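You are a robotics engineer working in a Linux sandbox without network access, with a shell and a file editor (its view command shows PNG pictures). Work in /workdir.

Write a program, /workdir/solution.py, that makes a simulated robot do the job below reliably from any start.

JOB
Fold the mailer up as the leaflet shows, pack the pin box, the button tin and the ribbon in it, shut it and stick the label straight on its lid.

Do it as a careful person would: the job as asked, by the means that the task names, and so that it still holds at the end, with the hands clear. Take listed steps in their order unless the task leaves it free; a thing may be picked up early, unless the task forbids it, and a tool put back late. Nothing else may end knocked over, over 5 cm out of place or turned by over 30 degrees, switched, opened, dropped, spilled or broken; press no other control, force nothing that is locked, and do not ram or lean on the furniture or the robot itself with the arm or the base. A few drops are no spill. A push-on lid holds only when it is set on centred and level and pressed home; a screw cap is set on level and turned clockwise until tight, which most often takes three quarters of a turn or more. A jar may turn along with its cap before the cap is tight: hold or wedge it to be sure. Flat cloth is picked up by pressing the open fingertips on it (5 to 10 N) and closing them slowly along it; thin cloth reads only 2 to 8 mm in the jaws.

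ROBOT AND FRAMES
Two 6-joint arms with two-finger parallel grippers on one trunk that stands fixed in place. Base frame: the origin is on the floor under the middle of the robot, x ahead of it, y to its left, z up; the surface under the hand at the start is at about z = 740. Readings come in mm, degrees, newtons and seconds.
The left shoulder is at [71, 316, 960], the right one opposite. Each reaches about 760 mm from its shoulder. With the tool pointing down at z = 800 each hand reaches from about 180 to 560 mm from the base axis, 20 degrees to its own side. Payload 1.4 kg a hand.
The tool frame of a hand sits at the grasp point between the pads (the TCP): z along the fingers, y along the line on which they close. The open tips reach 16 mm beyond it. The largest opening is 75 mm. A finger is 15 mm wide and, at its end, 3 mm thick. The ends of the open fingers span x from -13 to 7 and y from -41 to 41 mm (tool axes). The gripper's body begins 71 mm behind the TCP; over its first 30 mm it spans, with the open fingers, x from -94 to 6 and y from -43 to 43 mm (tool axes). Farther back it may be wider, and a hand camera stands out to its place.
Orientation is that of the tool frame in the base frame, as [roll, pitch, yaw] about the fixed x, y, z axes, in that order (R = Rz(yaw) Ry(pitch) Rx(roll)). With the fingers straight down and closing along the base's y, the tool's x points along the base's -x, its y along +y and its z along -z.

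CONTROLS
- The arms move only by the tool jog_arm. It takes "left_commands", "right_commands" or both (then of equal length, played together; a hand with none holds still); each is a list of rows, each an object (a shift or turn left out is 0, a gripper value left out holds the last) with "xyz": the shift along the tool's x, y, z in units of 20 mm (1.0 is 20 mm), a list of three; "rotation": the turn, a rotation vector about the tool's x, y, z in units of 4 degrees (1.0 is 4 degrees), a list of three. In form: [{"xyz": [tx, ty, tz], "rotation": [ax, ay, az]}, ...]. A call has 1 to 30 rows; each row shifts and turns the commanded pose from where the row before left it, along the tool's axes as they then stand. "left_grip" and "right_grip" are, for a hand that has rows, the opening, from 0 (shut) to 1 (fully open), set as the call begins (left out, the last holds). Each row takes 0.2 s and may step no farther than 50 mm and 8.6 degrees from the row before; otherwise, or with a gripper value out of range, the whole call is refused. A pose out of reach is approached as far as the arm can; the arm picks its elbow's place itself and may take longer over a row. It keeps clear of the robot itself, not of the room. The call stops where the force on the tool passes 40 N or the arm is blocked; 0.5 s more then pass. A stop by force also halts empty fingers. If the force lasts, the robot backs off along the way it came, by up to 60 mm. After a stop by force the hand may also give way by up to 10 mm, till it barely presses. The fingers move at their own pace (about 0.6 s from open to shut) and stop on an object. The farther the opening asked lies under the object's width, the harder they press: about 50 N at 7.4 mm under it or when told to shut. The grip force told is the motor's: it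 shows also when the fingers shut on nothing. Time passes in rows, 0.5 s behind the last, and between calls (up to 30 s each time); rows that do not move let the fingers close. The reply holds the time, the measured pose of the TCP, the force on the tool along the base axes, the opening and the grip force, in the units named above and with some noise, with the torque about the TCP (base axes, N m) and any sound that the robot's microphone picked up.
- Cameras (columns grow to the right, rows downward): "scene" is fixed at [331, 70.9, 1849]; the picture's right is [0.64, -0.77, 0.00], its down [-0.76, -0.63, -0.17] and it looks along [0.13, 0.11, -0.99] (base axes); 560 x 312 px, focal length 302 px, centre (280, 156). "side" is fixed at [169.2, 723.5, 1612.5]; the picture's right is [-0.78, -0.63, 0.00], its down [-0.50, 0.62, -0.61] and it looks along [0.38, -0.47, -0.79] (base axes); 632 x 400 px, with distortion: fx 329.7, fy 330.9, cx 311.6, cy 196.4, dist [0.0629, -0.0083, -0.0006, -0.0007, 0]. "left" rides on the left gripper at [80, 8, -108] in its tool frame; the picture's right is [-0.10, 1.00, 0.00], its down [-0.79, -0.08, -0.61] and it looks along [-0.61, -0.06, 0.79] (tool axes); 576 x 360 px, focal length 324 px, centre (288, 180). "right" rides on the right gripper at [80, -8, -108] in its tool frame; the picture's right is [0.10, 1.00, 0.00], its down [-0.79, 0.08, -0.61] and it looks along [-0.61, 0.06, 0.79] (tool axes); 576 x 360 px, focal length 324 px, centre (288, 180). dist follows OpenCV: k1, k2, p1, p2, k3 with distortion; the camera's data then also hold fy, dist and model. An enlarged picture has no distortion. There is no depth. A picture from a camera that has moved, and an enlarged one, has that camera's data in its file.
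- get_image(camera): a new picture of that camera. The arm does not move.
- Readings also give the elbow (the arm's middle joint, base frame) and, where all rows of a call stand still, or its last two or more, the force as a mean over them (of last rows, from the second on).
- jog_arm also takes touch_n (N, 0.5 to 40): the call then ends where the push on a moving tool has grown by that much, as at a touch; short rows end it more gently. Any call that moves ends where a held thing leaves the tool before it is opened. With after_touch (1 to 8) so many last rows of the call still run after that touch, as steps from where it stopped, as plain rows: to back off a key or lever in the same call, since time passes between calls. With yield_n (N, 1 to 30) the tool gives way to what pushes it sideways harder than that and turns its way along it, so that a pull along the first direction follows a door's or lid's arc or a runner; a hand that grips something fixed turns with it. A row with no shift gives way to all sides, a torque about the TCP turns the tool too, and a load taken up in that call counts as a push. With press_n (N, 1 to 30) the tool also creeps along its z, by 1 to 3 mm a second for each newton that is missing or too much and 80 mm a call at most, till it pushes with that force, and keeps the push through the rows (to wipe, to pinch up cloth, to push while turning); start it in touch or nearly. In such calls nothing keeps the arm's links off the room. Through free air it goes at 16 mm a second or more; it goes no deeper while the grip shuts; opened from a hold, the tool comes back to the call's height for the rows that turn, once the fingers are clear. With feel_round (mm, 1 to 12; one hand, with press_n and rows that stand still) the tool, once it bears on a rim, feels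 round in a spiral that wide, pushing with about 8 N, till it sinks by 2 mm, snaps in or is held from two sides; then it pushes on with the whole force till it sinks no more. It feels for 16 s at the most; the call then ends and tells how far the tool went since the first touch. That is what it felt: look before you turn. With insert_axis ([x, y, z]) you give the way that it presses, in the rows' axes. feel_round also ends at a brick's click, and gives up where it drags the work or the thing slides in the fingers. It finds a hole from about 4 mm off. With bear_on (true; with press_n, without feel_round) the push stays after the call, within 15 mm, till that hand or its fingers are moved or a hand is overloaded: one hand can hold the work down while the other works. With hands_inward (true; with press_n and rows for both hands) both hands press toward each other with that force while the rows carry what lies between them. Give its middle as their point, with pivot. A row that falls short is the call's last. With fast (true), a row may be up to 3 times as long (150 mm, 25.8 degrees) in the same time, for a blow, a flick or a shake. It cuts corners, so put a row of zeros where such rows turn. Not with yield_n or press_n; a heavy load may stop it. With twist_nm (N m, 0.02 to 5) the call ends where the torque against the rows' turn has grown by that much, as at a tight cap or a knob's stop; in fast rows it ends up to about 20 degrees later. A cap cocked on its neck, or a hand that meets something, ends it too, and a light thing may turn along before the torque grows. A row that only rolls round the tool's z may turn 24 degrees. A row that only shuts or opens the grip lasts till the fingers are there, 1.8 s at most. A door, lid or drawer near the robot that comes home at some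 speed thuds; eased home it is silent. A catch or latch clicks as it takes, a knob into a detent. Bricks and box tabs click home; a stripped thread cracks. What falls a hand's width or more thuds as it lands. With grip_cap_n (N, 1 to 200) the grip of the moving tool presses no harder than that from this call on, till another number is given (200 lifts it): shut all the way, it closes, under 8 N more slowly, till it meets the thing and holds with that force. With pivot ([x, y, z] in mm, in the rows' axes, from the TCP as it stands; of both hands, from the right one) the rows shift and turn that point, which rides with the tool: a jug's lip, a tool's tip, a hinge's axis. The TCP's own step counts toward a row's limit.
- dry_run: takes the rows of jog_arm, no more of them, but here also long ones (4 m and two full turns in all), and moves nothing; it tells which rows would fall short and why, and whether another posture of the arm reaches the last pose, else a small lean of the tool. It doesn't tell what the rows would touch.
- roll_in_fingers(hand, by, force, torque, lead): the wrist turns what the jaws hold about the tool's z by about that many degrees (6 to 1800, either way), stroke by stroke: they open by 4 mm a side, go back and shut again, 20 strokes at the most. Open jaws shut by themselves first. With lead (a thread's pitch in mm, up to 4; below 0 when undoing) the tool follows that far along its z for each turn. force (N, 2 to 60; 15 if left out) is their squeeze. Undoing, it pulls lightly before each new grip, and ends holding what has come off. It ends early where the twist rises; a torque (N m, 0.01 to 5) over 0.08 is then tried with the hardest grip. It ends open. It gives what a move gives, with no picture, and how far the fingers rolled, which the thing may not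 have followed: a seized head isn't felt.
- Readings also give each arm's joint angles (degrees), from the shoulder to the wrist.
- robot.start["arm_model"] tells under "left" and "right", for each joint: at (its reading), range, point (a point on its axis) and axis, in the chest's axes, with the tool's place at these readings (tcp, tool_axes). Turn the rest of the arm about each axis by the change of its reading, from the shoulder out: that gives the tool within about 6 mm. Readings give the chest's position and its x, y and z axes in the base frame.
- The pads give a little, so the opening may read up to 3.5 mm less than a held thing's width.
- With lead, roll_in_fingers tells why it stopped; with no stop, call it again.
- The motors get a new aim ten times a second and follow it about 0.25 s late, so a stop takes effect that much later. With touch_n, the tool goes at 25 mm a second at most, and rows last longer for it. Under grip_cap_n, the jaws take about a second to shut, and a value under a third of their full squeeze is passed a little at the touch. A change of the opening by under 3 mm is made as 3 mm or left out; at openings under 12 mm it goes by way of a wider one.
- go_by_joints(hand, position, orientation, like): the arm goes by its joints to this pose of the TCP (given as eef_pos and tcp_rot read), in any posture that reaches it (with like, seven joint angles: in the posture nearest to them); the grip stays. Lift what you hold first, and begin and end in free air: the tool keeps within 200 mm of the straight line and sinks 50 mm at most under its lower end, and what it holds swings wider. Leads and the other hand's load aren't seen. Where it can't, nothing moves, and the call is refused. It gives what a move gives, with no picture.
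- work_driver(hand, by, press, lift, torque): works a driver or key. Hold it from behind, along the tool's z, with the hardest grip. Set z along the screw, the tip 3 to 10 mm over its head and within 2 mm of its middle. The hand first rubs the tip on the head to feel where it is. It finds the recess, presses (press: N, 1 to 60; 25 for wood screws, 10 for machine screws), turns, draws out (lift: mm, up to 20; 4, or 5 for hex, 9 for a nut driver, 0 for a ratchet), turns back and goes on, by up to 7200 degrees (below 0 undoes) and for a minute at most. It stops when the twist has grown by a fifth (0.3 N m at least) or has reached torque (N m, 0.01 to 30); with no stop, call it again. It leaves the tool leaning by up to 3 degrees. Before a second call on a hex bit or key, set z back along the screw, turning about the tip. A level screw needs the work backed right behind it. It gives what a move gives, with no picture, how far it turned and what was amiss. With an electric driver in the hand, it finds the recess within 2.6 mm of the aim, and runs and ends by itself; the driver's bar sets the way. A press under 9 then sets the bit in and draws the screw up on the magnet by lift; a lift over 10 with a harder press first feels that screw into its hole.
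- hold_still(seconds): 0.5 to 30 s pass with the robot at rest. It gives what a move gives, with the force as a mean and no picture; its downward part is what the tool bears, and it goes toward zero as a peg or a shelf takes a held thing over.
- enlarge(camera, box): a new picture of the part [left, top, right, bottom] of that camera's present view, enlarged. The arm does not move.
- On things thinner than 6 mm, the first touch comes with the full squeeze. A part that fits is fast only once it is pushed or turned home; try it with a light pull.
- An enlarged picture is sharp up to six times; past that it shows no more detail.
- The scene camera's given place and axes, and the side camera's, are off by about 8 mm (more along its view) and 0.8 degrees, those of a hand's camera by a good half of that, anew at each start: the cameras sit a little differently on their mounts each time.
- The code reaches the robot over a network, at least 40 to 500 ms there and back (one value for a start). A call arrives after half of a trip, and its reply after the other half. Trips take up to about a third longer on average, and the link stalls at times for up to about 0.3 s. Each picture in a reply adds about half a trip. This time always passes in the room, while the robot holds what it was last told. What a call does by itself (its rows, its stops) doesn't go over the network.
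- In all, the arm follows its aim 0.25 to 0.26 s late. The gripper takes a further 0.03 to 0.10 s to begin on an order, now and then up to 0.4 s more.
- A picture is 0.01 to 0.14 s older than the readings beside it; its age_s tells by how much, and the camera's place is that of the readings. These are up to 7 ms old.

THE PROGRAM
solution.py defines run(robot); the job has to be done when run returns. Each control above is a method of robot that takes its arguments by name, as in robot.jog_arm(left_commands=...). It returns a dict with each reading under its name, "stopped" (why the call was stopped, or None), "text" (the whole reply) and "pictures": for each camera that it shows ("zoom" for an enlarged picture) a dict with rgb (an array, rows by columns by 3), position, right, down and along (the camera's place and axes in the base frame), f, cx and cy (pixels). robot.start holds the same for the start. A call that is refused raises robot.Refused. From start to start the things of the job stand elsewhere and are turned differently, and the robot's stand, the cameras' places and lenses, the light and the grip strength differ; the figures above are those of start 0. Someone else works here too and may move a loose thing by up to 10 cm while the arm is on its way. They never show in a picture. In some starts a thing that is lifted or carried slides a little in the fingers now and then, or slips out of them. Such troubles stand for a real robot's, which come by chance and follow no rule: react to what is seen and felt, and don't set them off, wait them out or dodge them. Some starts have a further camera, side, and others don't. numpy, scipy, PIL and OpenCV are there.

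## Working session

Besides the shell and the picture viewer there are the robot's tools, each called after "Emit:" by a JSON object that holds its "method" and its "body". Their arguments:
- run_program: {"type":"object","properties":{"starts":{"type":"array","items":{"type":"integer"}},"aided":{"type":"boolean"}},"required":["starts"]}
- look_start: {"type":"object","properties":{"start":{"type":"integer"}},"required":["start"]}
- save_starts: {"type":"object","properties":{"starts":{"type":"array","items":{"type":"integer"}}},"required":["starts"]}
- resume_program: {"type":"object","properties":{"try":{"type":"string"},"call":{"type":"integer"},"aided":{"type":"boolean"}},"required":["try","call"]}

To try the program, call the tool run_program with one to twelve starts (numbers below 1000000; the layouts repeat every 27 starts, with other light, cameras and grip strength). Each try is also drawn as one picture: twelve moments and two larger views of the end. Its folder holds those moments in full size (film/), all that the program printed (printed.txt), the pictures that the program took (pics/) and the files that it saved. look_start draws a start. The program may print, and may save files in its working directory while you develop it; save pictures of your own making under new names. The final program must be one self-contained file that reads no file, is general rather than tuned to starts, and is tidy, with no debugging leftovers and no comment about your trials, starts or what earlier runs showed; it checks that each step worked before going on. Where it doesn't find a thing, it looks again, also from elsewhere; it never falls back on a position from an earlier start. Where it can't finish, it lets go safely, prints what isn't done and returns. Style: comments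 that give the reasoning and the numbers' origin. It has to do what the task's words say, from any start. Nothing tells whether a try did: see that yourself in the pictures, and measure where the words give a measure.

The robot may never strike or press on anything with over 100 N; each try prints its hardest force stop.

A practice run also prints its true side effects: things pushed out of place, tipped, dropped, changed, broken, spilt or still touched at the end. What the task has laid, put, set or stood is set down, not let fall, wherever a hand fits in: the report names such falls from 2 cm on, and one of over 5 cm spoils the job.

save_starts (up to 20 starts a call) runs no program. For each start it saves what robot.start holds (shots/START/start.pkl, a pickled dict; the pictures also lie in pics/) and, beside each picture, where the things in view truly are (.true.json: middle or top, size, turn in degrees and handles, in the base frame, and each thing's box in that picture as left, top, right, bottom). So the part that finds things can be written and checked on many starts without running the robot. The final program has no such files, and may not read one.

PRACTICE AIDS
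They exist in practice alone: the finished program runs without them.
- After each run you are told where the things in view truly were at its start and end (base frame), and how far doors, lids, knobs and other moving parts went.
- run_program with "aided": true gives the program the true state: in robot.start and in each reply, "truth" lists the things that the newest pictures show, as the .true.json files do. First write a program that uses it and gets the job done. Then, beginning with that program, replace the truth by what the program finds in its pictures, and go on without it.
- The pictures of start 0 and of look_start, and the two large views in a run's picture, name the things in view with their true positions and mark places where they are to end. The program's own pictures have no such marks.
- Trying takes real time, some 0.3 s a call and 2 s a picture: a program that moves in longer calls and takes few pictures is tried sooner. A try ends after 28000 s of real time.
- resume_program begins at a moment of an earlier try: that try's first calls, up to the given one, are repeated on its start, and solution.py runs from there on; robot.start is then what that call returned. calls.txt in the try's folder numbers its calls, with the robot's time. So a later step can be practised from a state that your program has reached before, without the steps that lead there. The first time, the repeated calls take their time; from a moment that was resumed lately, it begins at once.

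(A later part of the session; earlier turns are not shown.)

Emit:
{"method": "run_program", "body": {"starts": [297,298,299,301,303,304,306,307,310,312], "aided": true}}

```text
start 297: the program ran to its end; ended at 1664 s after 1026 calls; force stops 0; side effects: none; picture: runs/088_start297/film.png
truly, at the start (base frame, mm): mailer middle [471.0, 128.0, 741.0], turned -121.0 degrees; pin box middle [587.0, 434.0, 756.0], turned -75.0 degrees; mailer inside top [474.0, 126.0, 743.0], turned -121.0 degrees; button tin middle [510.0, 422.0, 756.0], turned -93.0 degrees; ribbon middle [664.0, 447.0, 756.0], turned -61.0 degrees; label middle [552.0, -229.0, 815.0], turned -67.0 degrees; mailer right inner wall middle [372.0, -35.0, 741.0], turned to -0.0 degrees (shut 90.0, open 0.0); mailer right wall top middle [389.0, -7.0, 741.0], turned to -0.0 degrees (shut 90.0, open 0.0); mailer right front ear middle [346.0, 74.0, 741.0], turned to -0.0 degrees (shut 90.0, open 0.0); mailer right outer wall middle [407.0, 22.0, 741.0], turned to -0.0 degrees (shut 90.0, open 0.0); mailer left front ear middle [461.0, 264.0, 741.0], turned to -0.0 degrees (shut 90.0, open 0.0); mailer front wall middle [403.0, 169.0, 741.0], turned to 0.0 degrees (shut 90.0, open 0.0); mailer right back ear middle [480.0, -7.0, 741.0], turned to 0.0 degrees (shut 90.0, open 0.0); mailer left outer wall middle [535.0, 235.0, 741.0], turned to -0.0 degrees (shut 90.0, open 0.0); mailer left wall top middle [552.0, 264.0, 741.0], turned to -0.0 degrees (shut 90.0, open 0.0); mailer left inner wall middle [569.0, 292.0, 741.0], turned to -0.0 degrees (shut 90.0, open 0.0)
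truly, at the end (base frame, mm): mailer middle [442.0, 89.0, 741.0], turned -92.0 degrees; pin box middle [435.0, 38.0, 751.0], turned 173.0 degrees; mailer inside top [446.0, 88.0, 743.0], turned -92.0 degrees; button tin middle [434.0, 145.0, 751.0], turned -15.0 degrees; ribbon middle [460.0, 91.0, 751.0], turned -33.0 degrees; label middle [442.0, 89.0, 802.0], turned -91.0 degrees; mailer left wall top middle [445.0, 179.0, 803.0], turned to 79.5 degrees (shut 90.0, open 0.0); mailer left front ear middle [417.0, 180.0, 771.0], turned to 89.4 degrees (shut 90.0, open 0.0); mailer left outer wall middle [445.0, 182.0, 772.0], turned to 89.6 degrees (shut 90.0, open 0.0); mailer left inner wall middle [445.0, 175.0, 774.0], turned to 99.7 degrees (shut 90.0, open 0.0); mailer left lid wing middle [446.0, 170.0, 778.0], turned to 91.5 degrees (shut 90.0, open 0.0); label feeder middle [592.0, -213.0, 777.0], turned -67.0 degrees; mailer left back ear middle [472.0, 178.0, 770.0], turned to 89.4 degrees (shut 90.0, open 0.0); parts board middle [587.0, 434.0, 744.0], turned -81.0 degrees; mailer right wall top middle [438.0, -2.0, 803.0], turned to 83.3 degrees (shut 90.0, open 0.0); mailer right front ear middle [410.0, 0.0, 771.0], turned to 89.4 degrees (shut 90.0, open 0.0)
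truly, parts that move: mailer right inner wall turns from 90 (shut) to 0 (open) degrees: -0 at the start, -0.4 to 137.1 on the way, 95.9 at the end; mailer right wall top turns from 90 (shut) to 0 (open) degrees: -0 at the start, -0.2 to 83.5 on the way, 83.3 at the end; mailer right front ear turns from 90 (shut) to 0 (open) degrees: -0 at the start, -18.1 to 149.4 on the way, 89.4 at the end; mailer right outer wall turns from 90 (shut) to 0 (open) degrees: -0 at the start, -0.1 to 90.4 on the way, 89.6 at the end; mailer left front ear turns from 90 (shut) to 0 (open) degrees: -0 at the start, -0 to 142.5 on the way, 89.4 at the end; mailer front wall turns from 90 (shut) to 0 (open) degrees: 0 at the start, 0 to 128.5 on the way, 89.2 at the end; mailer right back ear turns from 90 (shut) to 0 (open) degrees: 0 at the start, -46.5 to 140.4 on the way, 89.4 at the end; mailer left outer wall turns from 90 (shut) to 0 (open) degrees: -0 at the start, -0.1 to 90.4 on the way, 89.6 at the end
Done: the mailer is folded, packed, shut and labelled.

start 298: the program ran to its end; ended at 1651 s after 978 calls; force stops 0; side effects: none; picture: runs/088_start298/film.png
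truly, at the start (base frame, mm): mailer middle [318.0, -39.0, 741.0], turned -77.0 degrees; pin box middle [526.0, 271.0, 756.0], turned 11.0 degrees; mailer inside top [322.0, -38.0, 743.0], turned -77.0 degrees; button tin middle [533.0, 193.0, 756.0], turned -7.0 degrees; ribbon middle [519.0, 348.0, 756.0], turned 25.0 degrees; label middle [453.0, -290.0, 815.0], turned -70.0 degrees; mailer right outer wall middle [347.0, -159.0, 741.0], turned to -0.0 degrees (shut 90.0, open 0.0); mailer right front ear middle [268.0, -165.0, 741.0], turned to -0.0 degrees (shut 90.0, open 0.0); mailer right wall top middle [355.0, -192.0, 741.0], turned to -0.0 degrees (shut 90.0, open 0.0); mailer front wall middle [241.0, -57.0, 741.0], turned to 0.0 degrees (shut 90.0, open 0.0); mailer right back ear middle [420.0, -129.0, 741.0], turned to 0.0 degrees (shut 90.0, open 0.0); mailer right inner wall middle [362.0, -224.0, 741.0], turned to -0.0 degrees (shut 90.0, open 0.0); mailer back wall middle [396.0, -20.0, 741.0], turned to -0.0 degrees (shut 90.0, open 0.0); mailer right lid wing middle [495.0, -104.0, 741.0], turned to 0.0 degrees (shut 90.0, open 0.0); mailer lid middle [472.0, -2.0, 741.0], turned to -0.0 degrees (shut 90.0, open 0.0); label feeder middle [493.0, -275.0, 777.0], turned -70.0 degrees
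truly, at the end (base frame, mm): mailer middle [412.0, 174.0, 741.0], turned -90.0 degrees; pin box middle [526.0, 271.0, 756.0], turned 11.0 degrees; mailer inside top [416.0, 174.0, 743.0], turned -90.0 degrees; button tin middle [533.0, 193.0, 756.0], turned -7.0 degrees; ribbon middle [519.0, 348.0, 756.0], turned 25.0 degrees; label middle [453.0, -290.0, 815.0], turned -70.0 degrees; mailer left lid wing middle [462.0, 278.0, 850.0], turned to 0.1 degrees (shut 90.0, open 0.0); mailer left wall top middle [412.0, 264.0, 803.0], turned to 82.6 degrees (shut 90.0, open 0.0); label feeder middle [493.0, -275.0, 777.0], turned -70.0 degrees; mailer left front ear middle [384.0, 264.0, 771.0], turned to 89.4 degrees (shut 90.0, open 0.0); mailer left outer wall middle [412.0, 267.0, 772.0], turned to 89.6 degrees (shut 90.0, open 0.0); mailer left inner wall middle [412.0, 260.0, 774.0], turned to 96.7 degrees (shut 90.0, open 0.0); mailer tuck flap middle [465.0, 174.0, 924.0], turned to 0.1 degrees (shut 90.0, open 0.0); mailer left back ear middle [440.0, 264.0, 771.0], turned to 89.4 degrees (shut 90.0, open 0.0); mailer lid middle [463.0, 174.0, 850.0], turned to -0.6 degrees (shut 90.0, open 0.0); mailer front wall middle [363.0, 173.0, 772.0], turned to 89.3 degrees (shut 90.0, open 0.0)
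truly, parts that move: mailer right outer wall turns from 90 (shut) to 0 (open) degrees: -0 at the start, -0.1 to 90.4 on the way, 89.7 at the end; mailer right front ear turns from 90 (shut) to 0 (open) degrees: -0 at the start, -2.3 to 145.6 on the way, 89.4 at the end; mailer right wall top turns from 90 (shut) to 0 (open) degrees: -0 at the start, -0.1 to 81.6 on the way, 75.4 at the end; mailer front wall turns from 90 (shut) to 0 (open) degrees: 0 at the start, 0 to 122.5 on the way, 89.3 at the end; mailer right back ear turns from 90 (shut) to 0 (open) degrees: 0 at the start, -20.4 to 146.3 on the way, 89.4 at the end; mailer right inner wall turns from 90 (shut) to 0 (open) degrees: -0 at the start, -0.2 to 130.9 on the way, 103.7 at the end; mailer back wall turns from 90 (shut) to 0 (open) degrees: -0 at the start, -0 to 150.3 on the way, 89.4 at the end; mailer right lid wing turns from 90 (shut) to 0 (open) degrees: 0 at the start, 0 to 0 on the way, 0 at the end
Stopped: the pin box is nowhere to be seen.

start 299: the program ran to its end; ended at 1550 s after 899 calls; force stops 2, the hardest at 40 N; side effects: none; picture: runs/088_start299/film.png
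truly, at the start (base frame, mm): mailer middle [342.0, -5.0, 741.0], turned -86.0 degrees; pin box middle [394.0, 351.0, 756.0], turned 142.0 degrees; mailer inside top [346.0, -5.0, 743.0], turned -86.0 degrees; button tin middle [448.0, 407.0, 756.0], turned 124.0 degrees; ribbon middle [339.0, 294.0, 756.0], turned 156.0 degrees; label middle [576.0, -270.0, 815.0], turned -113.0 degrees; mailer front wall middle [263.0, -11.0, 741.0], turned to 0.0 degrees (shut 90.0, open 0.0); parts board middle [394.0, 351.0, 744.0], turned 136.0 degrees; mailer left inner wall middle [328.0, 185.0, 741.0], turned to -0.0 degrees (shut 90.0, open 0.0); mailer right front ear middle [273.0, -122.0, 741.0], turned to -0.0 degrees (shut 90.0, open 0.0); mailer left front ear middle [256.0, 100.0, 741.0], turned to -0.0 degrees (shut 90.0, open 0.0); mailer left wall top middle [330.0, 153.0, 741.0], turned to -0.0 degrees (shut 90.0, open 0.0); mailer right outer wall middle [351.0, -129.0, 741.0], turned to -0.0 degrees (shut 90.0, open 0.0); mailer back wall middle [422.0, 1.0, 741.0], turned to -0.0 degrees (shut 90.0, open 0.0); mailer left outer wall middle [333.0, 119.0, 741.0], turned to -0.0 degrees (shut 90.0, open 0.0); mailer right wall top middle [354.0, -162.0, 741.0], turned to -0.0 degrees (shut 90.0, open 0.0)
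truly, at the end (base frame, mm): mailer middle [419.0, -41.0, 741.0], turned -101.0 degrees; pin box middle [414.0, -97.0, 751.0], turned 169.0 degrees; mailer inside top [423.0, -42.0, 743.0], turned -101.0 degrees; button tin middle [442.0, -46.0, 767.0], turned 168.0 degrees; ribbon middle [439.0, -43.0, 751.0], turned -155.0 degrees; label middle [576.0, -270.0, 815.0], turned -113.0 degrees; parts board middle [394.0, 351.0, 744.0], turned 136.0 degrees; mailer right lid wing middle [449.0, -153.0, 850.0], turned to -0.0 degrees (shut 90.0, open 0.0); mailer right wall top middle [403.0, -130.0, 803.0], turned to 79.9 degrees (shut 90.0, open 0.0); mailer right outer wall middle [402.0, -133.0, 772.0], turned to 89.6 degrees (shut 90.0, open 0.0); mailer right front ear middle [375.0, -125.0, 771.0], turned to 89.4 degrees (shut 90.0, open 0.0); mailer right inner wall middle [403.0, -126.0, 774.0], turned to 99.3 degrees (shut 90.0, open 0.0); mailer right back ear middle [430.0, -135.0, 771.0], turned to 89.4 degrees (shut 90.0, open 0.0); mailer tuck flap middle [470.0, -51.0, 924.0], turned to 0.1 degrees (shut 90.0, open 0.0); mailer left lid wing middle [488.0, 52.0, 850.0], turned to 0.1 degrees (shut 90.0, open 0.0); label feeder middle [616.0, -287.0, 777.0], turned -113.0 degrees
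truly, parts that move: mailer front wall turns from 90 (shut) to 0 (open) degrees: 0 at the start, -0.4 to 123.8 on the way, 89.7 at the end; mailer left inner wall turns from 90 (shut) to 0 (open) degrees: -0 at the start, -0 to 136.6 on the way, 98.1 at the end; mailer right front ear turns from 90 (shut) to 0 (open) degrees: -0 at the start, -0 to 144.2 on the way, 89.4 at the end; mailer left front ear turns from 90 (shut) to 0 (open) degrees: -0 at the start, -0.1 to 148.5 on the way, 89.4 at the end; mailer left wall top turns from 90 (shut) to 0 (open) degrees: -0 at the start, -0.7 to 81.5 on the way, 81.2 at the end; mailer right outer wall turns from 90 (shut) to 0 (open) degrees: -0 at the start, -0 to 90.4 on the way, 89.6 at the end; mailer back wall turns from 90 (shut) to 0 (open) degrees: -0 at the start, -0 to 149.2 on the way, 89.4 at the end; mailer left outer wall turns from 90 (shut) to 0 (open) degrees: -0 at the start, -0 to 90.4 on the way, 89.6 at the end
Stopped: could not pack the ribbon (the hands have no room for it).

start 301: the program ran to its end; ended at 2083 s after 1285 calls; force stops 0; side effects: none; picture: runs/088_start301/film.png
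truly, at the start (base frame, mm): mailer middle [299.0, 51.0, 741.0], turned -123.0 degrees; pin box middle [469.0, 397.0, 756.0], turned -167.0 degrees; mailer inside top [303.0, 49.0, 743.0], turned -123.0 degrees; button tin middle [459.0, 474.0, 756.0], turned 175.0 degrees; ribbon middle [479.0, 320.0, 756.0], turned -153.0 degrees; label middle [416.0, -267.0, 815.0], turned -106.0 degrees; mailer right outer wall middle [231.0, -52.0, 741.0], turned to -0.0 degrees (shut 90.0, open 0.0); mailer right back ear middle [303.0, -85.0, 741.0], turned to 0.0 degrees (shut 90.0, open 0.0); mailer right wall top middle [213.0, -81.0, 741.0], turned to -0.0 degrees (shut 90.0, open 0.0); mailer back wall middle [366.0, 7.0, 741.0], turned to -0.0 degrees (shut 90.0, open 0.0); mailer right front ear middle [173.0, 1.0, 741.0], turned to -0.0 degrees (shut 90.0, open 0.0); mailer right inner wall middle [194.0, -108.0, 741.0], turned to -0.0 degrees (shut 90.0, open 0.0); mailer front wall middle [233.0, 95.0, 741.0], turned to 0.0 degrees (shut 90.0, open 0.0); mailer right lid wing middle [373.0, -122.0, 741.0], turned to 0.0 degrees (shut 90.0, open 0.0); mailer lid middle [431.0, -35.0, 741.0], turned to -0.0 degrees (shut 90.0, open 0.0); mailer left back ear middle [426.0, 101.0, 741.0], turned to 0.0 degrees (shut 90.0, open 0.0)
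truly, at the end (base frame, mm): mailer middle [430.0, 87.0, 741.0], turned -89.0 degrees; pin box middle [424.0, 33.0, 751.0], turned 175.0 degrees; mailer inside top [434.0, 87.0, 743.0], turned -89.0 degrees; button tin middle [420.0, 140.0, 751.0], turned -106.0 degrees; ribbon middle [446.0, 88.0, 751.0], turned -67.0 degrees; label middle [429.0, 84.0, 802.0], turned -89.0 degrees; label feeder middle [457.0, -278.0, 777.0], turned -106.0 degrees; parts board middle [469.0, 397.0, 744.0], turned -173.0 degrees; mailer left wall top middle [429.0, 177.0, 803.0], turned to 80.6 degrees (shut 90.0, open 0.0); mailer left front ear middle [401.0, 176.0, 771.0], turned to 89.4 degrees (shut 90.0, open 0.0); mailer left outer wall middle [429.0, 180.0, 772.0], turned to 89.6 degrees (shut 90.0, open 0.0); mailer left inner wall middle [429.0, 173.0, 774.0], turned to 98.6 degrees (shut 90.0, open 0.0); mailer left lid wing middle [431.0, 168.0, 778.0], turned to 92.9 degrees (shut 90.0, open 0.0); mailer left back ear middle [456.0, 177.0, 770.0], turned to 89.4 degrees (shut 90.0, open 0.0); mailer lid middle [431.0, 87.0, 800.0], turned to 91.5 degrees (shut 90.0, open 0.0); mailer right wall top middle [432.0, -3.0, 803.0], turned to 80.0 degrees (shut 90.0, open 0.0)
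truly, parts that move: mailer right outer wall turns from 90 (shut) to 0 (open) degrees: -0 at the start, -0 to 90.5 on the way, 89.6 at the end; mailer right back ear turns from 90 (shut) to 0 (open) degrees: 0 at the start, -49.9 to 140.3 on the way, 89.4 at the end; mailer right wall top turns from 90 (shut) to 0 (open) degrees: -0 at the start, -0.5 to 82.9 on the way, 80 at the end; mailer back wall turns from 90 (shut) to 0 (open) degrees: -0 at the start, -0 to 151.4 on the way, 91.3 at the end; mailer right front ear turns from 90 (shut) to 0 (open) degrees: -0 at the start, -25.9 to 149.3 on the way, 89.4 at the end; mailer right inner wall turns from 90 (shut) to 0 (open) degrees: -0 at the start, -0 to 132.8 on the way, 99.2 at the end; mailer front wall turns from 90 (shut) to 0 (open) degrees: 0 at the start, 0 to 133.3 on the way, 89.2 at the end; mailer right lid wing turns from 90 (shut) to 0 (open) degrees: 0 at the start, 0 to 158.9 on the way, 94.2 at the end
Done: the mailer is folded, packed, shut and labelled.

start 303: the program ran to its end; ended at 1979 s after 1207 calls; force stops 0; side effects: none; picture: runs/088_start303/film.png
truly, at the start (base frame, mm): mailer middle [434.0, -84.0, 741.0], turned -106.0 degrees; pin box middle [555.0, 250.0, 756.0], turned 10.0 degrees; mailer inside top [438.0, -85.0, 743.0], turned -106.0 degrees; button tin middle [561.0, 172.0, 756.0], turned -8.0 degrees; ribbon middle [549.0, 328.0, 756.0], turned 24.0 degrees; label middle [505.0, -343.0, 815.0], turned -116.0 degrees; mailer right inner wall middle [380.0, -267.0, 741.0], turned to -0.0 degrees (shut 90.0, open 0.0); mailer right wall top middle [390.0, -235.0, 741.0], turned to -0.0 degrees (shut 90.0, open 0.0); label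 feeder middle [543.0, -362.0, 777.0], turned -116.0 degrees; mailer right outer wall middle [399.0, -203.0, 741.0], turned to -0.0 degrees (shut 90.0, open 0.0); mailer right front ear middle [328.0, -169.0, 741.0], turned to -0.0 degrees (shut 90.0, open 0.0); mailer right back ear middle [478.0, -213.0, 741.0], turned to 0.0 degrees (shut 90.0, open 0.0); mailer right lid wing middle [556.0, -228.0, 741.0], turned to 0.0 degrees (shut 90.0, open 0.0); parts board middle [555.0, 250.0, 744.0], turned 4.0 degrees
truly, at the end (base frame, mm): mailer middle [401.0, 50.0, 741.0], turned -91.0 degrees; pin box middle [397.0, -2.0, 751.0], turned -6.0 degrees; mailer inside top [405.0, 50.0, 743.0], turned -91.0 degrees; button tin middle [396.0, 107.0, 751.0], turned 100.0 degrees; ribbon middle [415.0, 53.0, 751.0], turned 112.0 degrees; label middle [403.0, 49.0, 802.0], turned -92.0 degrees; mailer left wall top middle [403.0, 140.0, 803.0], turned to 78.3 degrees (shut 90.0, open 0.0); label feeder middle [543.0, -362.0, 777.0], turned -117.0 degrees; mailer left front ear middle [375.0, 141.0, 771.0], turned to 89.4 degrees (shut 90.0, open 0.0); mailer left outer wall middle [404.0, 143.0, 772.0], turned to 89.7 degrees (shut 90.0, open 0.0); mailer left inner wall middle [403.0, 136.0, 774.0], turned to 100.8 degrees (shut 90.0, open 0.0); mailer left lid wing middle [405.0, 132.0, 778.0], turned to 90.9 degrees (shut 90.0, open 0.0); mailer left back ear middle [430.0, 139.0, 770.0], turned to 89.4 degrees (shut 90.0, open 0.0); mailer right wall top middle [400.0, -40.0, 803.0], turned to 80.9 degrees (shut 90.0, open 0.0); parts board middle [555.0, 250.0, 744.0], turned 4.0 degrees; mailer right front ear middle [371.0, -40.0, 771.0], turned to 89.4 degrees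 (shut 90.0, open 0.0)
truly, parts that move: mailer right inner wall turns from 90 (shut) to 0 (open) degrees: -0 at the start, -0 to 131.5 on the way, 98.3 at the end; mailer right wall top turns from 90 (shut) to 0 (open) degrees: -0 at the start, -0.9 to 81.1 on the way, 80.9 at the end; mailer right outer wall turns from 90 (shut) to 0 (open) degrees: -0 at the start, -0.2 to 90.5 on the way, 89.6 at the end; mailer right front ear turns from 90 (shut) to 0 (open) degrees: -0 at the start, -0 to 143.3 on the way, 89.4 at the end; mailer right back ear turns from 90 (shut) to 0 (open) degrees: 0 at the start, -21 to 141.5 on the way, 89.4 at the end; mailer right lid wing turns from 90 (shut) to 0 (open) degrees: 0 at the start, 0 to 158.1 on the way, 93.8 at the end; mailer left inner wall turns from 90 (shut) to 0 (open) degrees: -0 at the start, -0 to 136 on the way, 100.8 at the end; mailer left front ear turns from 90 (shut) to 0 (open) degrees: -0 at the start, -31.8 to 154.4 on the way, 89.4 at the end
Done: the mailer is folded, packed, shut and labelled.

start 304: the program ran to its end; ended at 465 s after 263 calls; force stops 0; side effects: none; picture: runs/088_start304/film.png
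truly, at the start (base frame, mm): mailer middle [436.0, 233.0, 741.0], turned -160.0 degrees; pin box middle [369.0, 557.0, 756.0], turned 24.0 degrees; mailer inside top [437.0, 230.0, 743.0], turned -160.0 degrees; button tin middle [392.0, 482.0, 756.0], turned 6.0 degrees; ribbon middle [345.0, 631.0, 756.0], turned 38.0 degrees; label middle [568.0, -115.0, 815.0], turned -82.0 degrees; mailer right back ear middle [358.0, 122.0, 741.0], turned to 0.0 degrees (shut 90.0, open 0.0); mailer right lid wing middle [391.0, 50.0, 741.0], turned to 0.0 degrees (shut 90.0, open 0.0); mailer right inner wall middle [256.0, 169.0, 741.0], turned to -0.0 degrees (shut 90.0, open 0.0); mailer right wall top middle [287.0, 180.0, 741.0], turned to -0.0 degrees (shut 90.0, open 0.0); mailer right outer wall middle [319.0, 191.0, 741.0], turned to -0.0 degrees (shut 90.0, open 0.0); parts board middle [369.0, 557.0, 744.0], turned 18.0 degrees; mailer lid middle [489.0, 85.0, 741.0], turned to -0.0 degrees (shut 90.0, open 0.0); mailer back wall middle [463.0, 158.0, 741.0], turned to -0.0 degrees (shut 90.0, open 0.0); mailer right front ear middle [305.0, 269.0, 741.0], turned to -0.0 degrees (shut 90.0, open 0.0); mailer tuck flap middle [514.0, 15.0, 741.0], turned to -0.0 degrees (shut 90.0, open 0.0)
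truly, at the end (base frame, mm): mailer middle [422.0, 74.0, 768.0], turned -69.0 degrees; pin box middle [369.0, 557.0, 756.0], turned 24.0 degrees; mailer inside top [426.0, 75.0, 769.0], turned -69.0 degrees; button tin middle [392.0, 482.0, 756.0], turned 6.0 degrees; ribbon middle [345.0, 631.0, 756.0], turned 38.0 degrees; label middle [568.0, -115.0, 814.0], turned -82.0 degrees; mailer left lid wing middle [433.0, 209.0, 855.0], turned to -0.9 degrees (shut 90.0, open 0.0); mailer right inner wall middle [487.0, -100.0, 812.0], turned to 0.6 degrees (shut 90.0, open 0.0); mailer left inner wall middle [356.0, 250.0, 742.0], turned to 2.8 degrees (shut 90.0, open 0.0); mailer right front ear middle [387.0, -56.0, 789.0], turned to 0.2 degrees (shut 90.0, open 0.0); mailer tuck flap middle [471.0, 128.0, 947.0], turned to 0.0 degrees (shut 90.0, open 0.0); mailer left wall top middle [367.0, 220.0, 743.0], turned to 2.1 degrees (shut 90.0, open 0.0); mailer right wall top middle [476.0, -70.0, 803.0], turned to 1.1 degrees (shut 90.0, open 0.0); mailer left back ear middle [433.0, 200.0, 776.0], turned to -8.5 degrees (shut 90.0, open 0.0); parts board middle [369.0, 557.0, 744.0], turned 18.0 degrees; mailer left outer wall middle [379.0, 188.0, 747.0], turned to 4.3 degrees (shut 90.0, open 0.0)
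truly, parts that move: mailer right back ear turns from 90 (shut) to 0 (open) degrees: 0 at the start, 0 to 0 on the way, 0 at the end; mailer right lid wing turns from 90 (shut) to 0 (open) degrees: 0 at the start, 0 to 0 on the way, 0 at the end; mailer right inner wall turns from 90 (shut) to 0 (open) degrees: -0 at the start, -0 to 0.6 on the way, 0.6 at the end; mailer right wall top turns from 90 (shut) to 0 (open) degrees: -0 at the start, -0 to 1.1 on the way, 1.1 at the end; mailer right outer wall turns from 90 (shut) to 0 (open) degrees: -0 at the start, -0 to -0 on the way, 0 at the end; mailer lid turns from 90 (shut) to 0 (open) degrees: -0 at the start, -1.6 to 1.2 on the way, -1.2 at the end; mailer back wall turns from 90 (shut) to 0 (open) degrees: -0 at the start, -0 to 147.6 on the way, 85.7 at the end; mailer right front ear turns from 90 (shut) to 0 (open) degrees: -0 at the start, -0 to 0.2 on the way, 0.2 at the end
Stopped: the mailer cannot be made out.

start 306: the program ran to its end; ended at 1570 s after 934 calls; force stops 0; side effects: none; picture: runs/088_start306/film.png
truly, at the start (base frame, mm): mailer middle [290.0, 108.0, 741.0], turned -122.0 degrees; pin box middle [339.0, 439.0, 756.0], turned -70.0 degrees; mailer inside top [293.0, 106.0, 743.0], turned -122.0 degrees; button tin middle [263.0, 421.0, 756.0], turned -88.0 degrees; ribbon middle [414.0, 458.0, 756.0], turned -56.0 degrees; label middle [457.0, -216.0, 815.0], turned -89.0 degrees; mailer right outer wall middle [224.0, 3.0, 741.0], turned to -0.0 degrees (shut 90.0, open 0.0); mailer right back ear middle [297.0, -28.0, 741.0], turned to 0.0 degrees (shut 90.0, open 0.0); mailer back wall middle [357.0, 66.0, 741.0], turned to -0.0 degrees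 (shut 90.0, open 0.0); mailer right front ear middle [165.0, 55.0, 741.0], turned to -0.0 degrees (shut 90.0, open 0.0); mailer left front ear middle [283.0, 244.0, 741.0], turned to -0.0 degrees (shut 90.0, open 0.0); mailer front wall middle [223.0, 150.0, 741.0], turned to 0.0 degrees (shut 90.0, open 0.0); mailer right lid wing middle [367.0, -64.0, 741.0], turned to 0.0 degrees (shut 90.0, open 0.0); mailer lid middle [423.0, 24.0, 741.0], turned to -0.0 degrees (shut 90.0, open 0.0); mailer left wall top middle [374.0, 242.0, 741.0], turned to -0.0 degrees (shut 90.0, open 0.0); mailer left outer wall middle [356.0, 213.0, 741.0], turned to -0.0 degrees (shut 90.0, open 0.0)
truly, at the end (base frame, mm): mailer middle [407.0, 170.0, 741.0], turned -114.0 degrees; pin box middle [339.0, 439.0, 756.0], turned -70.0 degrees; mailer inside top [411.0, 168.0, 743.0], turned -114.0 degrees; button tin middle [263.0, 421.0, 756.0], turned -88.0 degrees; ribbon middle [414.0, 458.0, 756.0], turned -56.0 degrees; label middle [457.0, -216.0, 815.0], turned -89.0 degrees; mailer left inner wall middle [470.0, 308.0, 817.0], turned to 22.5 degrees (shut 90.0, open 0.0); parts board middle [339.0, 439.0, 744.0], turned -76.0 degrees; mailer left wall top middle [464.0, 296.0, 787.0], turned to 1.1 degrees (shut 90.0, open 0.0); mailer left front ear middle [415.0, 267.0, 774.0], turned to 84.7 degrees (shut 90.0, open 0.0); mailer left lid wing middle [508.0, 239.0, 849.0], turned to -0.9 degrees (shut 90.0, open 0.0); label feeder middle [500.0, -215.0, 777.0], turned -89.0 degrees; mailer left outer wall middle [454.0, 275.0, 763.0], turned to 45.1 degrees (shut 90.0, open 0.0); mailer tuck flap middle [474.0, 140.0, 923.0], turned to 0.2 degrees (shut 90.0, open 0.0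); mailer left back ear middle [473.0, 239.0, 773.0], turned to 88.1 degrees (shut 90.0, open 0.0); mailer front wall middle [358.0, 192.0, 771.0], turned to 80.6 degrees (shut 90.0, open 0.0)
truly, parts that move: mailer right outer wall turns from 90 (shut) to 0 (open) degrees: -0 at the start, -0 to 90.5 on the way, 51.6 at the end; mailer right back ear turns from 90 (shut) to 0 (open) degrees: 0 at the start, -5.2 to 146.7 on the way, 86.9 at the end; mailer back wall turns from 90 (shut) to 0 (open) degrees: -0 at the start, -0 to 148 on the way, 83 at the end; mailer right front ear turns from 90 (shut) to 0 (open) degrees: -0 at the start, -40.2 to 142.7 on the way, 83.7 at the end; mailer left front ear turns from 90 (shut) to 0 (open) degrees: -0 at the start, -1.3 to 144.4 on the way, 84.7 at the end; mailer front wall turns from 90 (shut) to 0 (open) degrees: 0 at the start, 0 to 137.2 on the way, 80.6 at the end; mailer right lid wing turns from 90 (shut) to 0 (open) degrees: 0 at the start, -1.5 to 9 on the way, 1.2 at the end; mailer lid turns from 90 (shut) to 0 (open) degrees: -0 at the start, -1.8 to 1 on the way, -1 at the end
Stopped: could not roll the left inner wall over (the mailer was moved).

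start 307: the program ran to its end; ended at 557 s after 285 calls; force stops 5, the hardest at 40 N; side effects: none; picture: runs/088_start307/film.png
truly, at the start (base frame, mm): mailer middle [348.0, -54.0, 741.0], turned -107.0 degrees; pin box middle [601.0, 220.0, 756.0], turned -94.0 degrees; mailer inside top [352.0, -55.0, 743.0], turned -107.0 degrees; button tin middle [524.0, 233.0, 756.0], turned -112.0 degrees; ribbon middle [678.0, 207.0, 756.0], turned -80.0 degrees; label middle [434.0, -371.0, 815.0], turned -114.0 degrees; mailer right outer wall middle [312.0, -172.0, 741.0], turned to -0.0 degrees (shut 90.0, open 0.0); mailer right front ear middle [241.0, -137.0, 741.0], turned to -0.0 degrees (shut 90.0, open 0.0); mailer right wall top middle [302.0, -205.0, 741.0], turned to -0.0 degrees (shut 90.0, open 0.0); mailer right back ear middle [390.0, -183.0, 741.0], turned to 0.0 degrees (shut 90.0, open 0.0); mailer front wall middle [273.0, -30.0, 741.0], turned to 0.0 degrees (shut 90.0, open 0.0); mailer right inner wall middle [293.0, -236.0, 741.0], turned to -0.0 degrees (shut 90.0, open 0.0); mailer back wall middle [424.0, -77.0, 741.0], turned to -0.0 degrees (shut 90.0, open 0.0); mailer right lid wing middle [468.0, -199.0, 741.0], turned to 0.0 degrees (shut 90.0, open 0.0); mailer lid middle [499.0, -100.0, 741.0], turned to -0.0 degrees (shut 90.0, open 0.0); mailer left front ear middle [306.0, 76.0, 741.0], turned to -0.0 degrees (shut 90.0, open 0.0)
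truly, at the end (base frame, mm): mailer middle [415.0, -119.0, 742.0], turned -96.0 degrees; pin box middle [601.0, 220.0, 756.0], turned -94.0 degrees; mailer inside top [419.0, -119.0, 743.0], turned -96.0 degrees; button tin middle [524.0, 233.0, 756.0], turned -112.0 degrees; ribbon middle [678.0, 207.0, 756.0], turned -80.0 degrees; label middle [434.0, -371.0, 815.0], turned -114.0 degrees; label feeder middle [473.0, -388.0, 777.0], turned -114.0 degrees; mailer right inner wall middle [395.0, -308.0, 742.0], turned to 0.1 degrees (shut 90.0, open 0.0); mailer right wall top middle [398.0, -276.0, 742.0], turned to 0.1 degrees (shut 90.0, open 0.0); mailer right outer wall middle [402.0, -242.0, 742.0], turned to -0.0 degrees (shut 90.0, open 0.0); mailer right front ear middle [326.0, -221.0, 742.0], turned to 0.7 degrees (shut 90.0, open 0.0); mailer right back ear middle [475.0, -237.0, 759.0], turned to 0.0 degrees (shut 90.0, open 0.0); mailer right lid wing middle [540.0, -236.0, 805.0], turned to 0.1 degrees (shut 90.0, open 0.0); mailer front wall middle [336.0, -110.0, 742.0], turned to 0.1 degrees (shut 90.0, open 0.0); mailer back wall middle [488.0, -126.0, 760.0], turned to 35.9 degrees (shut 90.0, open 0.0); mailer lid middle [551.0, -133.0, 805.0], turned to -0.4 degrees (shut 90.0, open 0.0)
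truly, parts that move: mailer right outer wall turns from 90 (shut) to 0 (open) degrees: -0 at the start, -0 to -0 on the way, -0 at the end; mailer right front ear turns from 90 (shut) to 0 (open) degrees: -0 at the start, -0 to 0.7 on the way, 0.7 at the end; mailer right wall top turns from 90 (shut) to 0 (open) degrees: -0 at the start, -0 to 0.1 on the way, 0.1 at the end; mailer right back ear turns from 90 (shut) to 0 (open) degrees: 0 at the start, 0 to 0 on the way, 0 at the end; mailer front wall turns from 90 (shut) to 0 (open) degrees: 0 at the start, 0 to 0.1 on the way, 0.1 at the end; mailer right inner wall turns from 90 (shut) to 0 (open) degrees: -0 at the start, -0 to 0.1 on the way, 0.1 at the end; mailer back wall turns from 90 (shut) to 0 (open) degrees: -0 at the start, -0 to 77.9 on the way, 35.9 at the end; mailer right lid wing turns from 90 (shut) to 0 (open) degrees: 0 at the start, 0 to 0.1 on the way, 0.1 at the end
Stopped: could not fold up the back wall (an arm was stopped on its way).

start 310: the program ran to its end; ended at 1920 s after 1032 calls; force stops 1, the hardest at 40 N; side effects: none; picture: runs/088_start310/film.png
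truly, at the start (base frame, mm): mailer middle [365.0, -22.0, 741.0], turned -98.0 degrees; pin box middle [522.0, 275.0, 756.0], turned -178.0 degrees; mailer inside top [369.0, -22.0, 743.0], turned -98.0 degrees; button tin middle [528.0, 353.0, 756.0], turned 164.0 degrees; ribbon middle [517.0, 197.0, 756.0], turned -164.0 degrees; label middle [535.0, -346.0, 815.0], turned -75.0 degrees; mailer right inner wall middle [337.0, -210.0, 741.0], turned to -0.0 degrees (shut 90.0, open 0.0); mailer right wall top middle [342.0, -178.0, 741.0], turned to -0.0 degrees (shut 90.0, open 0.0); label feeder middle [577.0, -335.0, 777.0], turned -75.0 degrees; mailer right outer wall middle [347.0, -144.0, 741.0], turned to -0.0 degrees (shut 90.0, open 0.0); mailer right front ear middle [272.0, -121.0, 741.0], turned to -0.0 degrees (shut 90.0, open 0.0); mailer right back ear middle [426.0, -143.0, 741.0], turned to 0.0 degrees (shut 90.0, open 0.0); parts board middle [522.0, 275.0, 744.0], turned 176.0 degrees; mailer right lid wing middle [505.0, -147.0, 741.0], turned to 0.0 degrees (shut 90.0, open 0.0)
truly, at the end (base frame, mm): mailer middle [400.0, 12.0, 741.0], turned -85.0 degrees; pin box middle [400.0, -41.0, 751.0], turned 180.0 degrees; mailer inside top [404.0, 12.0, 743.0], turned -85.0 degrees; button tin middle [384.0, 68.0, 751.0], turned -83.0 degrees; ribbon middle [415.0, 17.0, 751.0], turned -61.0 degrees; label middle [400.0, 10.0, 802.0], turned -85.0 degrees; mailer left wall top middle [392.0, 102.0, 803.0], turned to 81.3 degrees (shut 90.0, open 0.0); mailer left outer wall middle [392.0, 105.0, 772.0], turned to 89.6 degrees (shut 90.0, open 0.0); mailer left front ear middle [364.0, 99.0, 771.0], turned to 89.4 degrees (shut 90.0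, open 0.0); label feeder middle [577.0, -335.0, 777.0], turned -75.0 degrees; mailer right wall top middle [408.0, -78.0, 803.0], turned to 79.9 degrees (shut 90.0, open 0.0); mailer left inner wall middle [392.0, 98.0, 774.0], turned to 97.9 degrees (shut 90.0, open 0.0); mailer left lid wing middle [394.0, 93.0, 778.0], turned to 90.8 degrees (shut 90.0, open 0.0); parts board middle [553.0, 275.0, 744.0], turned -168.0 degrees; mailer left back ear middle [419.0, 104.0, 770.0], turned to 89.4 degrees (shut 90.0, open 0.0); mailer right front ear middle [380.0, -80.0, 771.0], turned to 89.4 degrees (shut 90.0, open 0.0)
truly, parts that move: mailer right inner wall turns from 90 (shut) to 0 (open) degrees: -0 at the start, -0 to 138.1 on the way, 99.3 at the end; mailer right wall top turns from 90 (shut) to 0 (open) degrees: -0 at the start, -0 to 80 on the way, 79.9 at the end; mailer right outer wall turns from 90 (shut) to 0 (open) degrees: -0 at the start, -0.1 to 90.4 on the way, 89.6 at the end; mailer right front ear turns from 90 (shut) to 0 (open) degrees: -0 at the start, -33.9 to 150.2 on the way, 89.4 at the end; mailer right back ear turns from 90 (shut) to 0 (open) degrees: 0 at the start, -57 to 147.6 on the way, 89.4 at the end; mailer right lid wing turns from 90 (shut) to 0 (open) degrees: 0 at the start, 0 to 157.2 on the way, 93.5 at the end; mailer left inner wall turns from 90 (shut) to 0 (open) degrees: -0 at the start, -0 to 130 on the way, 97.9 at the end; mailer left wall top turns from 90 (shut) to 0 (open) degrees: -0 at the start, -0.2 to 82.3 on the way, 81.3 at the end
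Done: the mailer is folded, packed, shut and labelled.

start 312: the program ran to its end; ended at 2052 s after 1100 calls; force stops 1, the hardest at 46 N; side effects: none; picture: runs/088_start312/film.png
truly, at the start (base frame, mm): mailer middle [471.0, 67.0, 741.0], turned -111.0 degrees; pin box middle [381.0, 319.0, 756.0], turned 67.0 degrees; mailer inside top [475.0, 66.0, 743.0], turned -111.0 degrees; button tin middle [449.0, 281.0, 756.0], turned 49.0 degrees; ribbon middle [313.0, 357.0, 756.0], turned 81.0 degrees; label middle [668.0, -270.0, 815.0], turned -75.0 degrees; parts board middle [381.0, 319.0, 744.0], turned 61.0 degrees; mailer right front ear middle [358.0, -8.0, 741.0], turned to -0.0 degrees (shut 90.0, open 0.0); mailer left front ear middle [439.0, 199.0, 741.0], turned to -0.0 degrees (shut 90.0, open 0.0); mailer right wall top middle [414.0, -80.0, 741.0], turned to -0.0 degrees (shut 90.0, open 0.0); mailer right inner wall middle [402.0, -111.0, 741.0], turned to -0.0 degrees (shut 90.0, open 0.0); mailer right outer wall middle [426.0, -49.0, 741.0], turned to -0.0 degrees (shut 90.0, open 0.0); mailer front wall middle [397.0, 96.0, 741.0], turned to 0.0 degrees (shut 90.0, open 0.0); mailer left wall top middle [528.0, 214.0, 741.0], turned to -0.0 degrees (shut 90.0, open 0.0); mailer left inner wall middle [540.0, 245.0, 741.0], turned to -0.0 degrees (shut 90.0, open 0.0); mailer left outer wall middle [516.0, 183.0, 741.0], turned to -0.0 degrees (shut 90.0, open 0.0)
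truly, at the end (base frame, mm): mailer middle [440.0, -39.0, 741.0], turned -89.0 degrees; pin box middle [435.0, -95.0, 751.0], turned -6.0 degrees; mailer inside top [444.0, -39.0, 743.0], turned -89.0 degrees; button tin middle [435.0, 17.0, 751.0], turned 146.0 degrees; ribbon middle [454.0, -36.0, 751.0], turned 136.0 degrees; label middle [439.0, -42.0, 802.0], turned -90.0 degrees; parts board middle [379.0, 320.0, 744.0], turned 61.0 degrees; mailer right wall top middle [441.0, -130.0, 803.0], turned to 82.7 degrees (shut 90.0, open 0.0); mailer right front ear middle [413.0, -130.0, 771.0], turned to 89.4 degrees (shut 90.0, open 0.0); mailer right outer wall middle [441.0, -133.0, 772.0], turned to 89.6 degrees (shut 90.0, open 0.0); mailer right inner wall middle [441.0, -126.0, 774.0], turned to 96.6 degrees (shut 90.0, open 0.0); mailer right lid wing middle [443.0, -120.0, 778.0], turned to 92.6 degrees (shut 90.0, open 0.0); mailer left wall top middle [439.0, 51.0, 803.0], turned to 84.8 degrees (shut 90.0, open 0.0); mailer right back ear middle [468.0, -129.0, 770.0], turned to 89.4 degrees (shut 90.0, open 0.0); mailer left front ear middle [411.0, 50.0, 771.0], turned to 89.4 degrees (shut 90.0, open 0.0); mailer left outer wall middle [439.0, 54.0, 772.0], turned to 89.6 degrees (shut 90.0, open 0.0)
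truly, parts that move: mailer right front ear turns from 90 (shut) to 0 (open) degrees: -0 at the start, -0 to 146.1 on the way, 89.4 at the end; mailer left front ear turns from 90 (shut) to 0 (open) degrees: -0 at the start, -1.8 to 146.5 on the way, 89.4 at the end; mailer right wall top turns from 90 (shut) to 0 (open) degrees: -0 at the start, -0 to 83 on the way, 82.7 at the end; mailer right inner wall turns from 90 (shut) to 0 (open) degrees: -0 at the start, -0.1 to 134.4 on the way, 96.6 at the end; mailer right outer wall turns from 90 (shut) to 0 (open) degrees: -0 at the start, -0.1 to 90.5 on the way, 89.6 at the end; mailer front wall turns from 90 (shut) to 0 (open) degrees: 0 at the start, 0 to 113.1 on the way, 89.2 at the end; mailer left wall top turns from 90 (shut) to 0 (open) degrees: -0 at the start, -0.3 to 86.3 on the way, 84.8 at the end; mailer left inner wall turns from 90 (shut) to 0 (open) degrees: -0 at the start, -0.2 to 135 on the way, 94.5 at the end
Done: the mailer is folded, packed, shut and labelled.
```

```bash
cd /workdir && ./ov 088; sort -n /tmp/dry_all.txt
```

```text
297 c1.12 ^rbe B B>> B ^rI ^lI ^rfe F B rfe rbe lfe> lbe up.l up.r roll.r[B84] roll.l pin s s pin tin ribbon rw lw flap shut lay press Done
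298 c0.97 ^rbe B B B>>> ^rI ^lI>>> ^rfe F> F B> rfe rbe lfe> lbe> up.l up.r> roll.r[B80]> roll.l pin !(the pin box is nowhere to be seen) Stopped: the pin box is nowhere to be seen.
299 c0.96 ^rbe B B ^rI>>> ^lI ^rfe F F !!(285) stopped in row 3 (right hand): the force on the tool p !(an arm was stopped on its way) F B rfe rbe lfe lbe up.l up.r roll.r[B85] roll.l pin pin pin s s !!(733) stopped in row 6 (right hand): the force on the tool p !(an arm was stopped on its way) tin ribbon ribbon ribbon !(the hands have no room for it) ribbon !(the hands have no room for it) ribbon !(the hands have no room for it) ribbon !(the hands have no room for it) Stopped: could not pack the ribbon (the hands have no room for it).
301 c1.14 ^rbe B>>>>>>>> B ^rI>>> ^lI> ^rfe F F B rfe rbe lfe> lbe up.l> up.r> roll.r[B78] roll.l> pin tin !(the button tin was moved) tin ribbon rw lw flap shut lay press Done
303 c0.99 ^rbe B> B B B>>>>>>>> ^rI ^lI ^rfe F F B rfe> rbe> lfe> lbe> up.l up.r roll.r[B82] roll.l pin tin ribbon rw lw flap shut lay press Done
304 c1.11 ^rbe B>>>> B B B Stopped: the mailer cannot be made out.
306 c1.03 ^rbe B>>>> B ^rI>>>> ^lI ^rfe F B> rfe rbe> lfe> lbe up.l up.r> roll.r[B79] !(the right arm cannot reach its work) roll.r[B79] !(the right arm cannot reach its work) roll.r[B84] !(the right arm cannot reach its work) roll.r[B84] !(the right arm cannot reach its work) roll.l> !(the mailer was moved) roll.l !(the mailer was moved) roll.l !(the mailer was moved) roll.l !(the mailer was moved) roll.l !(the mailer was moved) roll.l !(the mailer was moved) roll.l !(the mailer was moved) Stopped: could not roll the left inner wall over (the mailer was moved
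307 c0.99 ^rbe B B B>>> !!(205) stopped in row 2 (right hand): the force on the tool p !(an arm was stopped on its way) B !!(225) stopped in row 2 (right hand): the force on the tool p !(an arm was stopped on its way) B !!(245) stopped in row 3 (right hand): the force on the tool p !(an arm was stopped on its way) B !!(256) stopped in row 9 (right hand): the force on the tool p !(an arm was stopped on its way) B !!(276) stopped in row 2 (right hand): the force on the tool p !(an arm was stopped on its way) Stopped: could not fold up the back wall (an arm was stopped on its wa
310 c0.92 ^rbe B B>> ^rI> ^lI ^rfe F F B rfe> rbe lfe lbe up.l up.r roll.r[B85] roll.l !!(631) stopped in row 4 (left hand): the force on the tool pa pin tin ribbon rw lw flap shut lay press Done
312 c0.99 ^rbe B>> B B B ^rI>>>> ^lI ^rfe F F B rfe> rbe lfe lbe up.l up.r roll.r[B85] roll.l pin tin ribbon rw lw flap shut !!(1017) stopped in row 2 (right hand): the force on the tool  lay press Done
0: 101s calls 462 sim 1050s moves 3 tries 27 troubles 0 staged 1 
1: 99s calls 484 sim 1081s moves 8 tries 25 troubles 0 staged 1 
2: 141s calls 439 sim 1040s moves 1 tries 26 troubles 0 staged 0 
3: 276s calls 503 sim 1152s moves 8 tries 26 troubles 0 staged 0 
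4: 199s calls 502 sim 1109s moves 9 tries 25 troubles 0 staged 0 
5: 170s calls 474 sim 1025s moves 5 tries 26 troubles 4 staged 0 Stopped: could not shut the lid (the right arm cannot reach its work).
6: 147s calls 483 sim 1083s moves 6 tries 26 troubles 0 staged 0 
7: 120s calls 474 sim 1062s moves 5 tries 26 troubles 0 staged 0 
8: 178s calls 489 sim 1113s moves 7 tries 26 troubles 0 staged 0 
9: 121s calls 503 sim 1089s moves 7 tries 27 troubles 0 staged 0 
10: 75s calls 478 sim 1069s moves 3 tries 28 troubles 0 staged 1 
11: 62s calls 424 sim 923s moves 1 tries 25 troubles 0 staged 0 
12: 65s calls 464 sim 1034s moves 4 tries 26 troubles 0 staged 0 
13: 82s calls 492 sim 1126s moves 7 tries 26 troubles 0 staged 0 
14: 49s calls 426 sim 972s moves 1 tries 25 troubles 0 staged 0 
15: 62s calls 433 sim 956s moves 3 tries 24 troubles 0 staged 0 
16: 237s calls 528 sim 1152s moves 10 tries 26 troubles 0 staged 0 
17: 66s calls 455 sim 1032s moves 4 tries 25 troubles 0 staged 0 
18: 24s calls 59 sim 152s moves 2 tries 8 troubles 4 staged 0 Stopped: could not lift the right inner wall (the left arm cannot reach its work).
19: 90s calls 12 sim 36s moves 0 tries 8 troubles 7 staged 0 Stopped: could not fold up the back wall (the hands have no room for it).
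20: 42s calls 66 sim 179s moves 3 tries 8 troubles 4 staged 0 Stopped: could not lift the left inner wall (the hands have no room for it).
21: 47s calls 447 sim 1017s moves 3 tries 25 troubles 0 staged 0 
22: 72s calls 451 sim 1009s moves 4 tries 25 troubles 0 staged 1 
23: 83s calls 485 sim 1095s moves 7 tries 25 troubles 0 staged 0 
24: 68s calls 119 sim 294s moves 4 tries 12 troubles 4 staged 0 Stopped: could not fold in the right front ear (the hands have no room for it).
25: 61s calls 484 sim 1058s moves 8 tries 26 troubles 1 staged 1 
26: 47s calls 82 sim 214s moves 6 tries 8 troubles 4 staged 0 Stopped: could not lift the left inner wall (the left arm cannot reach its work).
```

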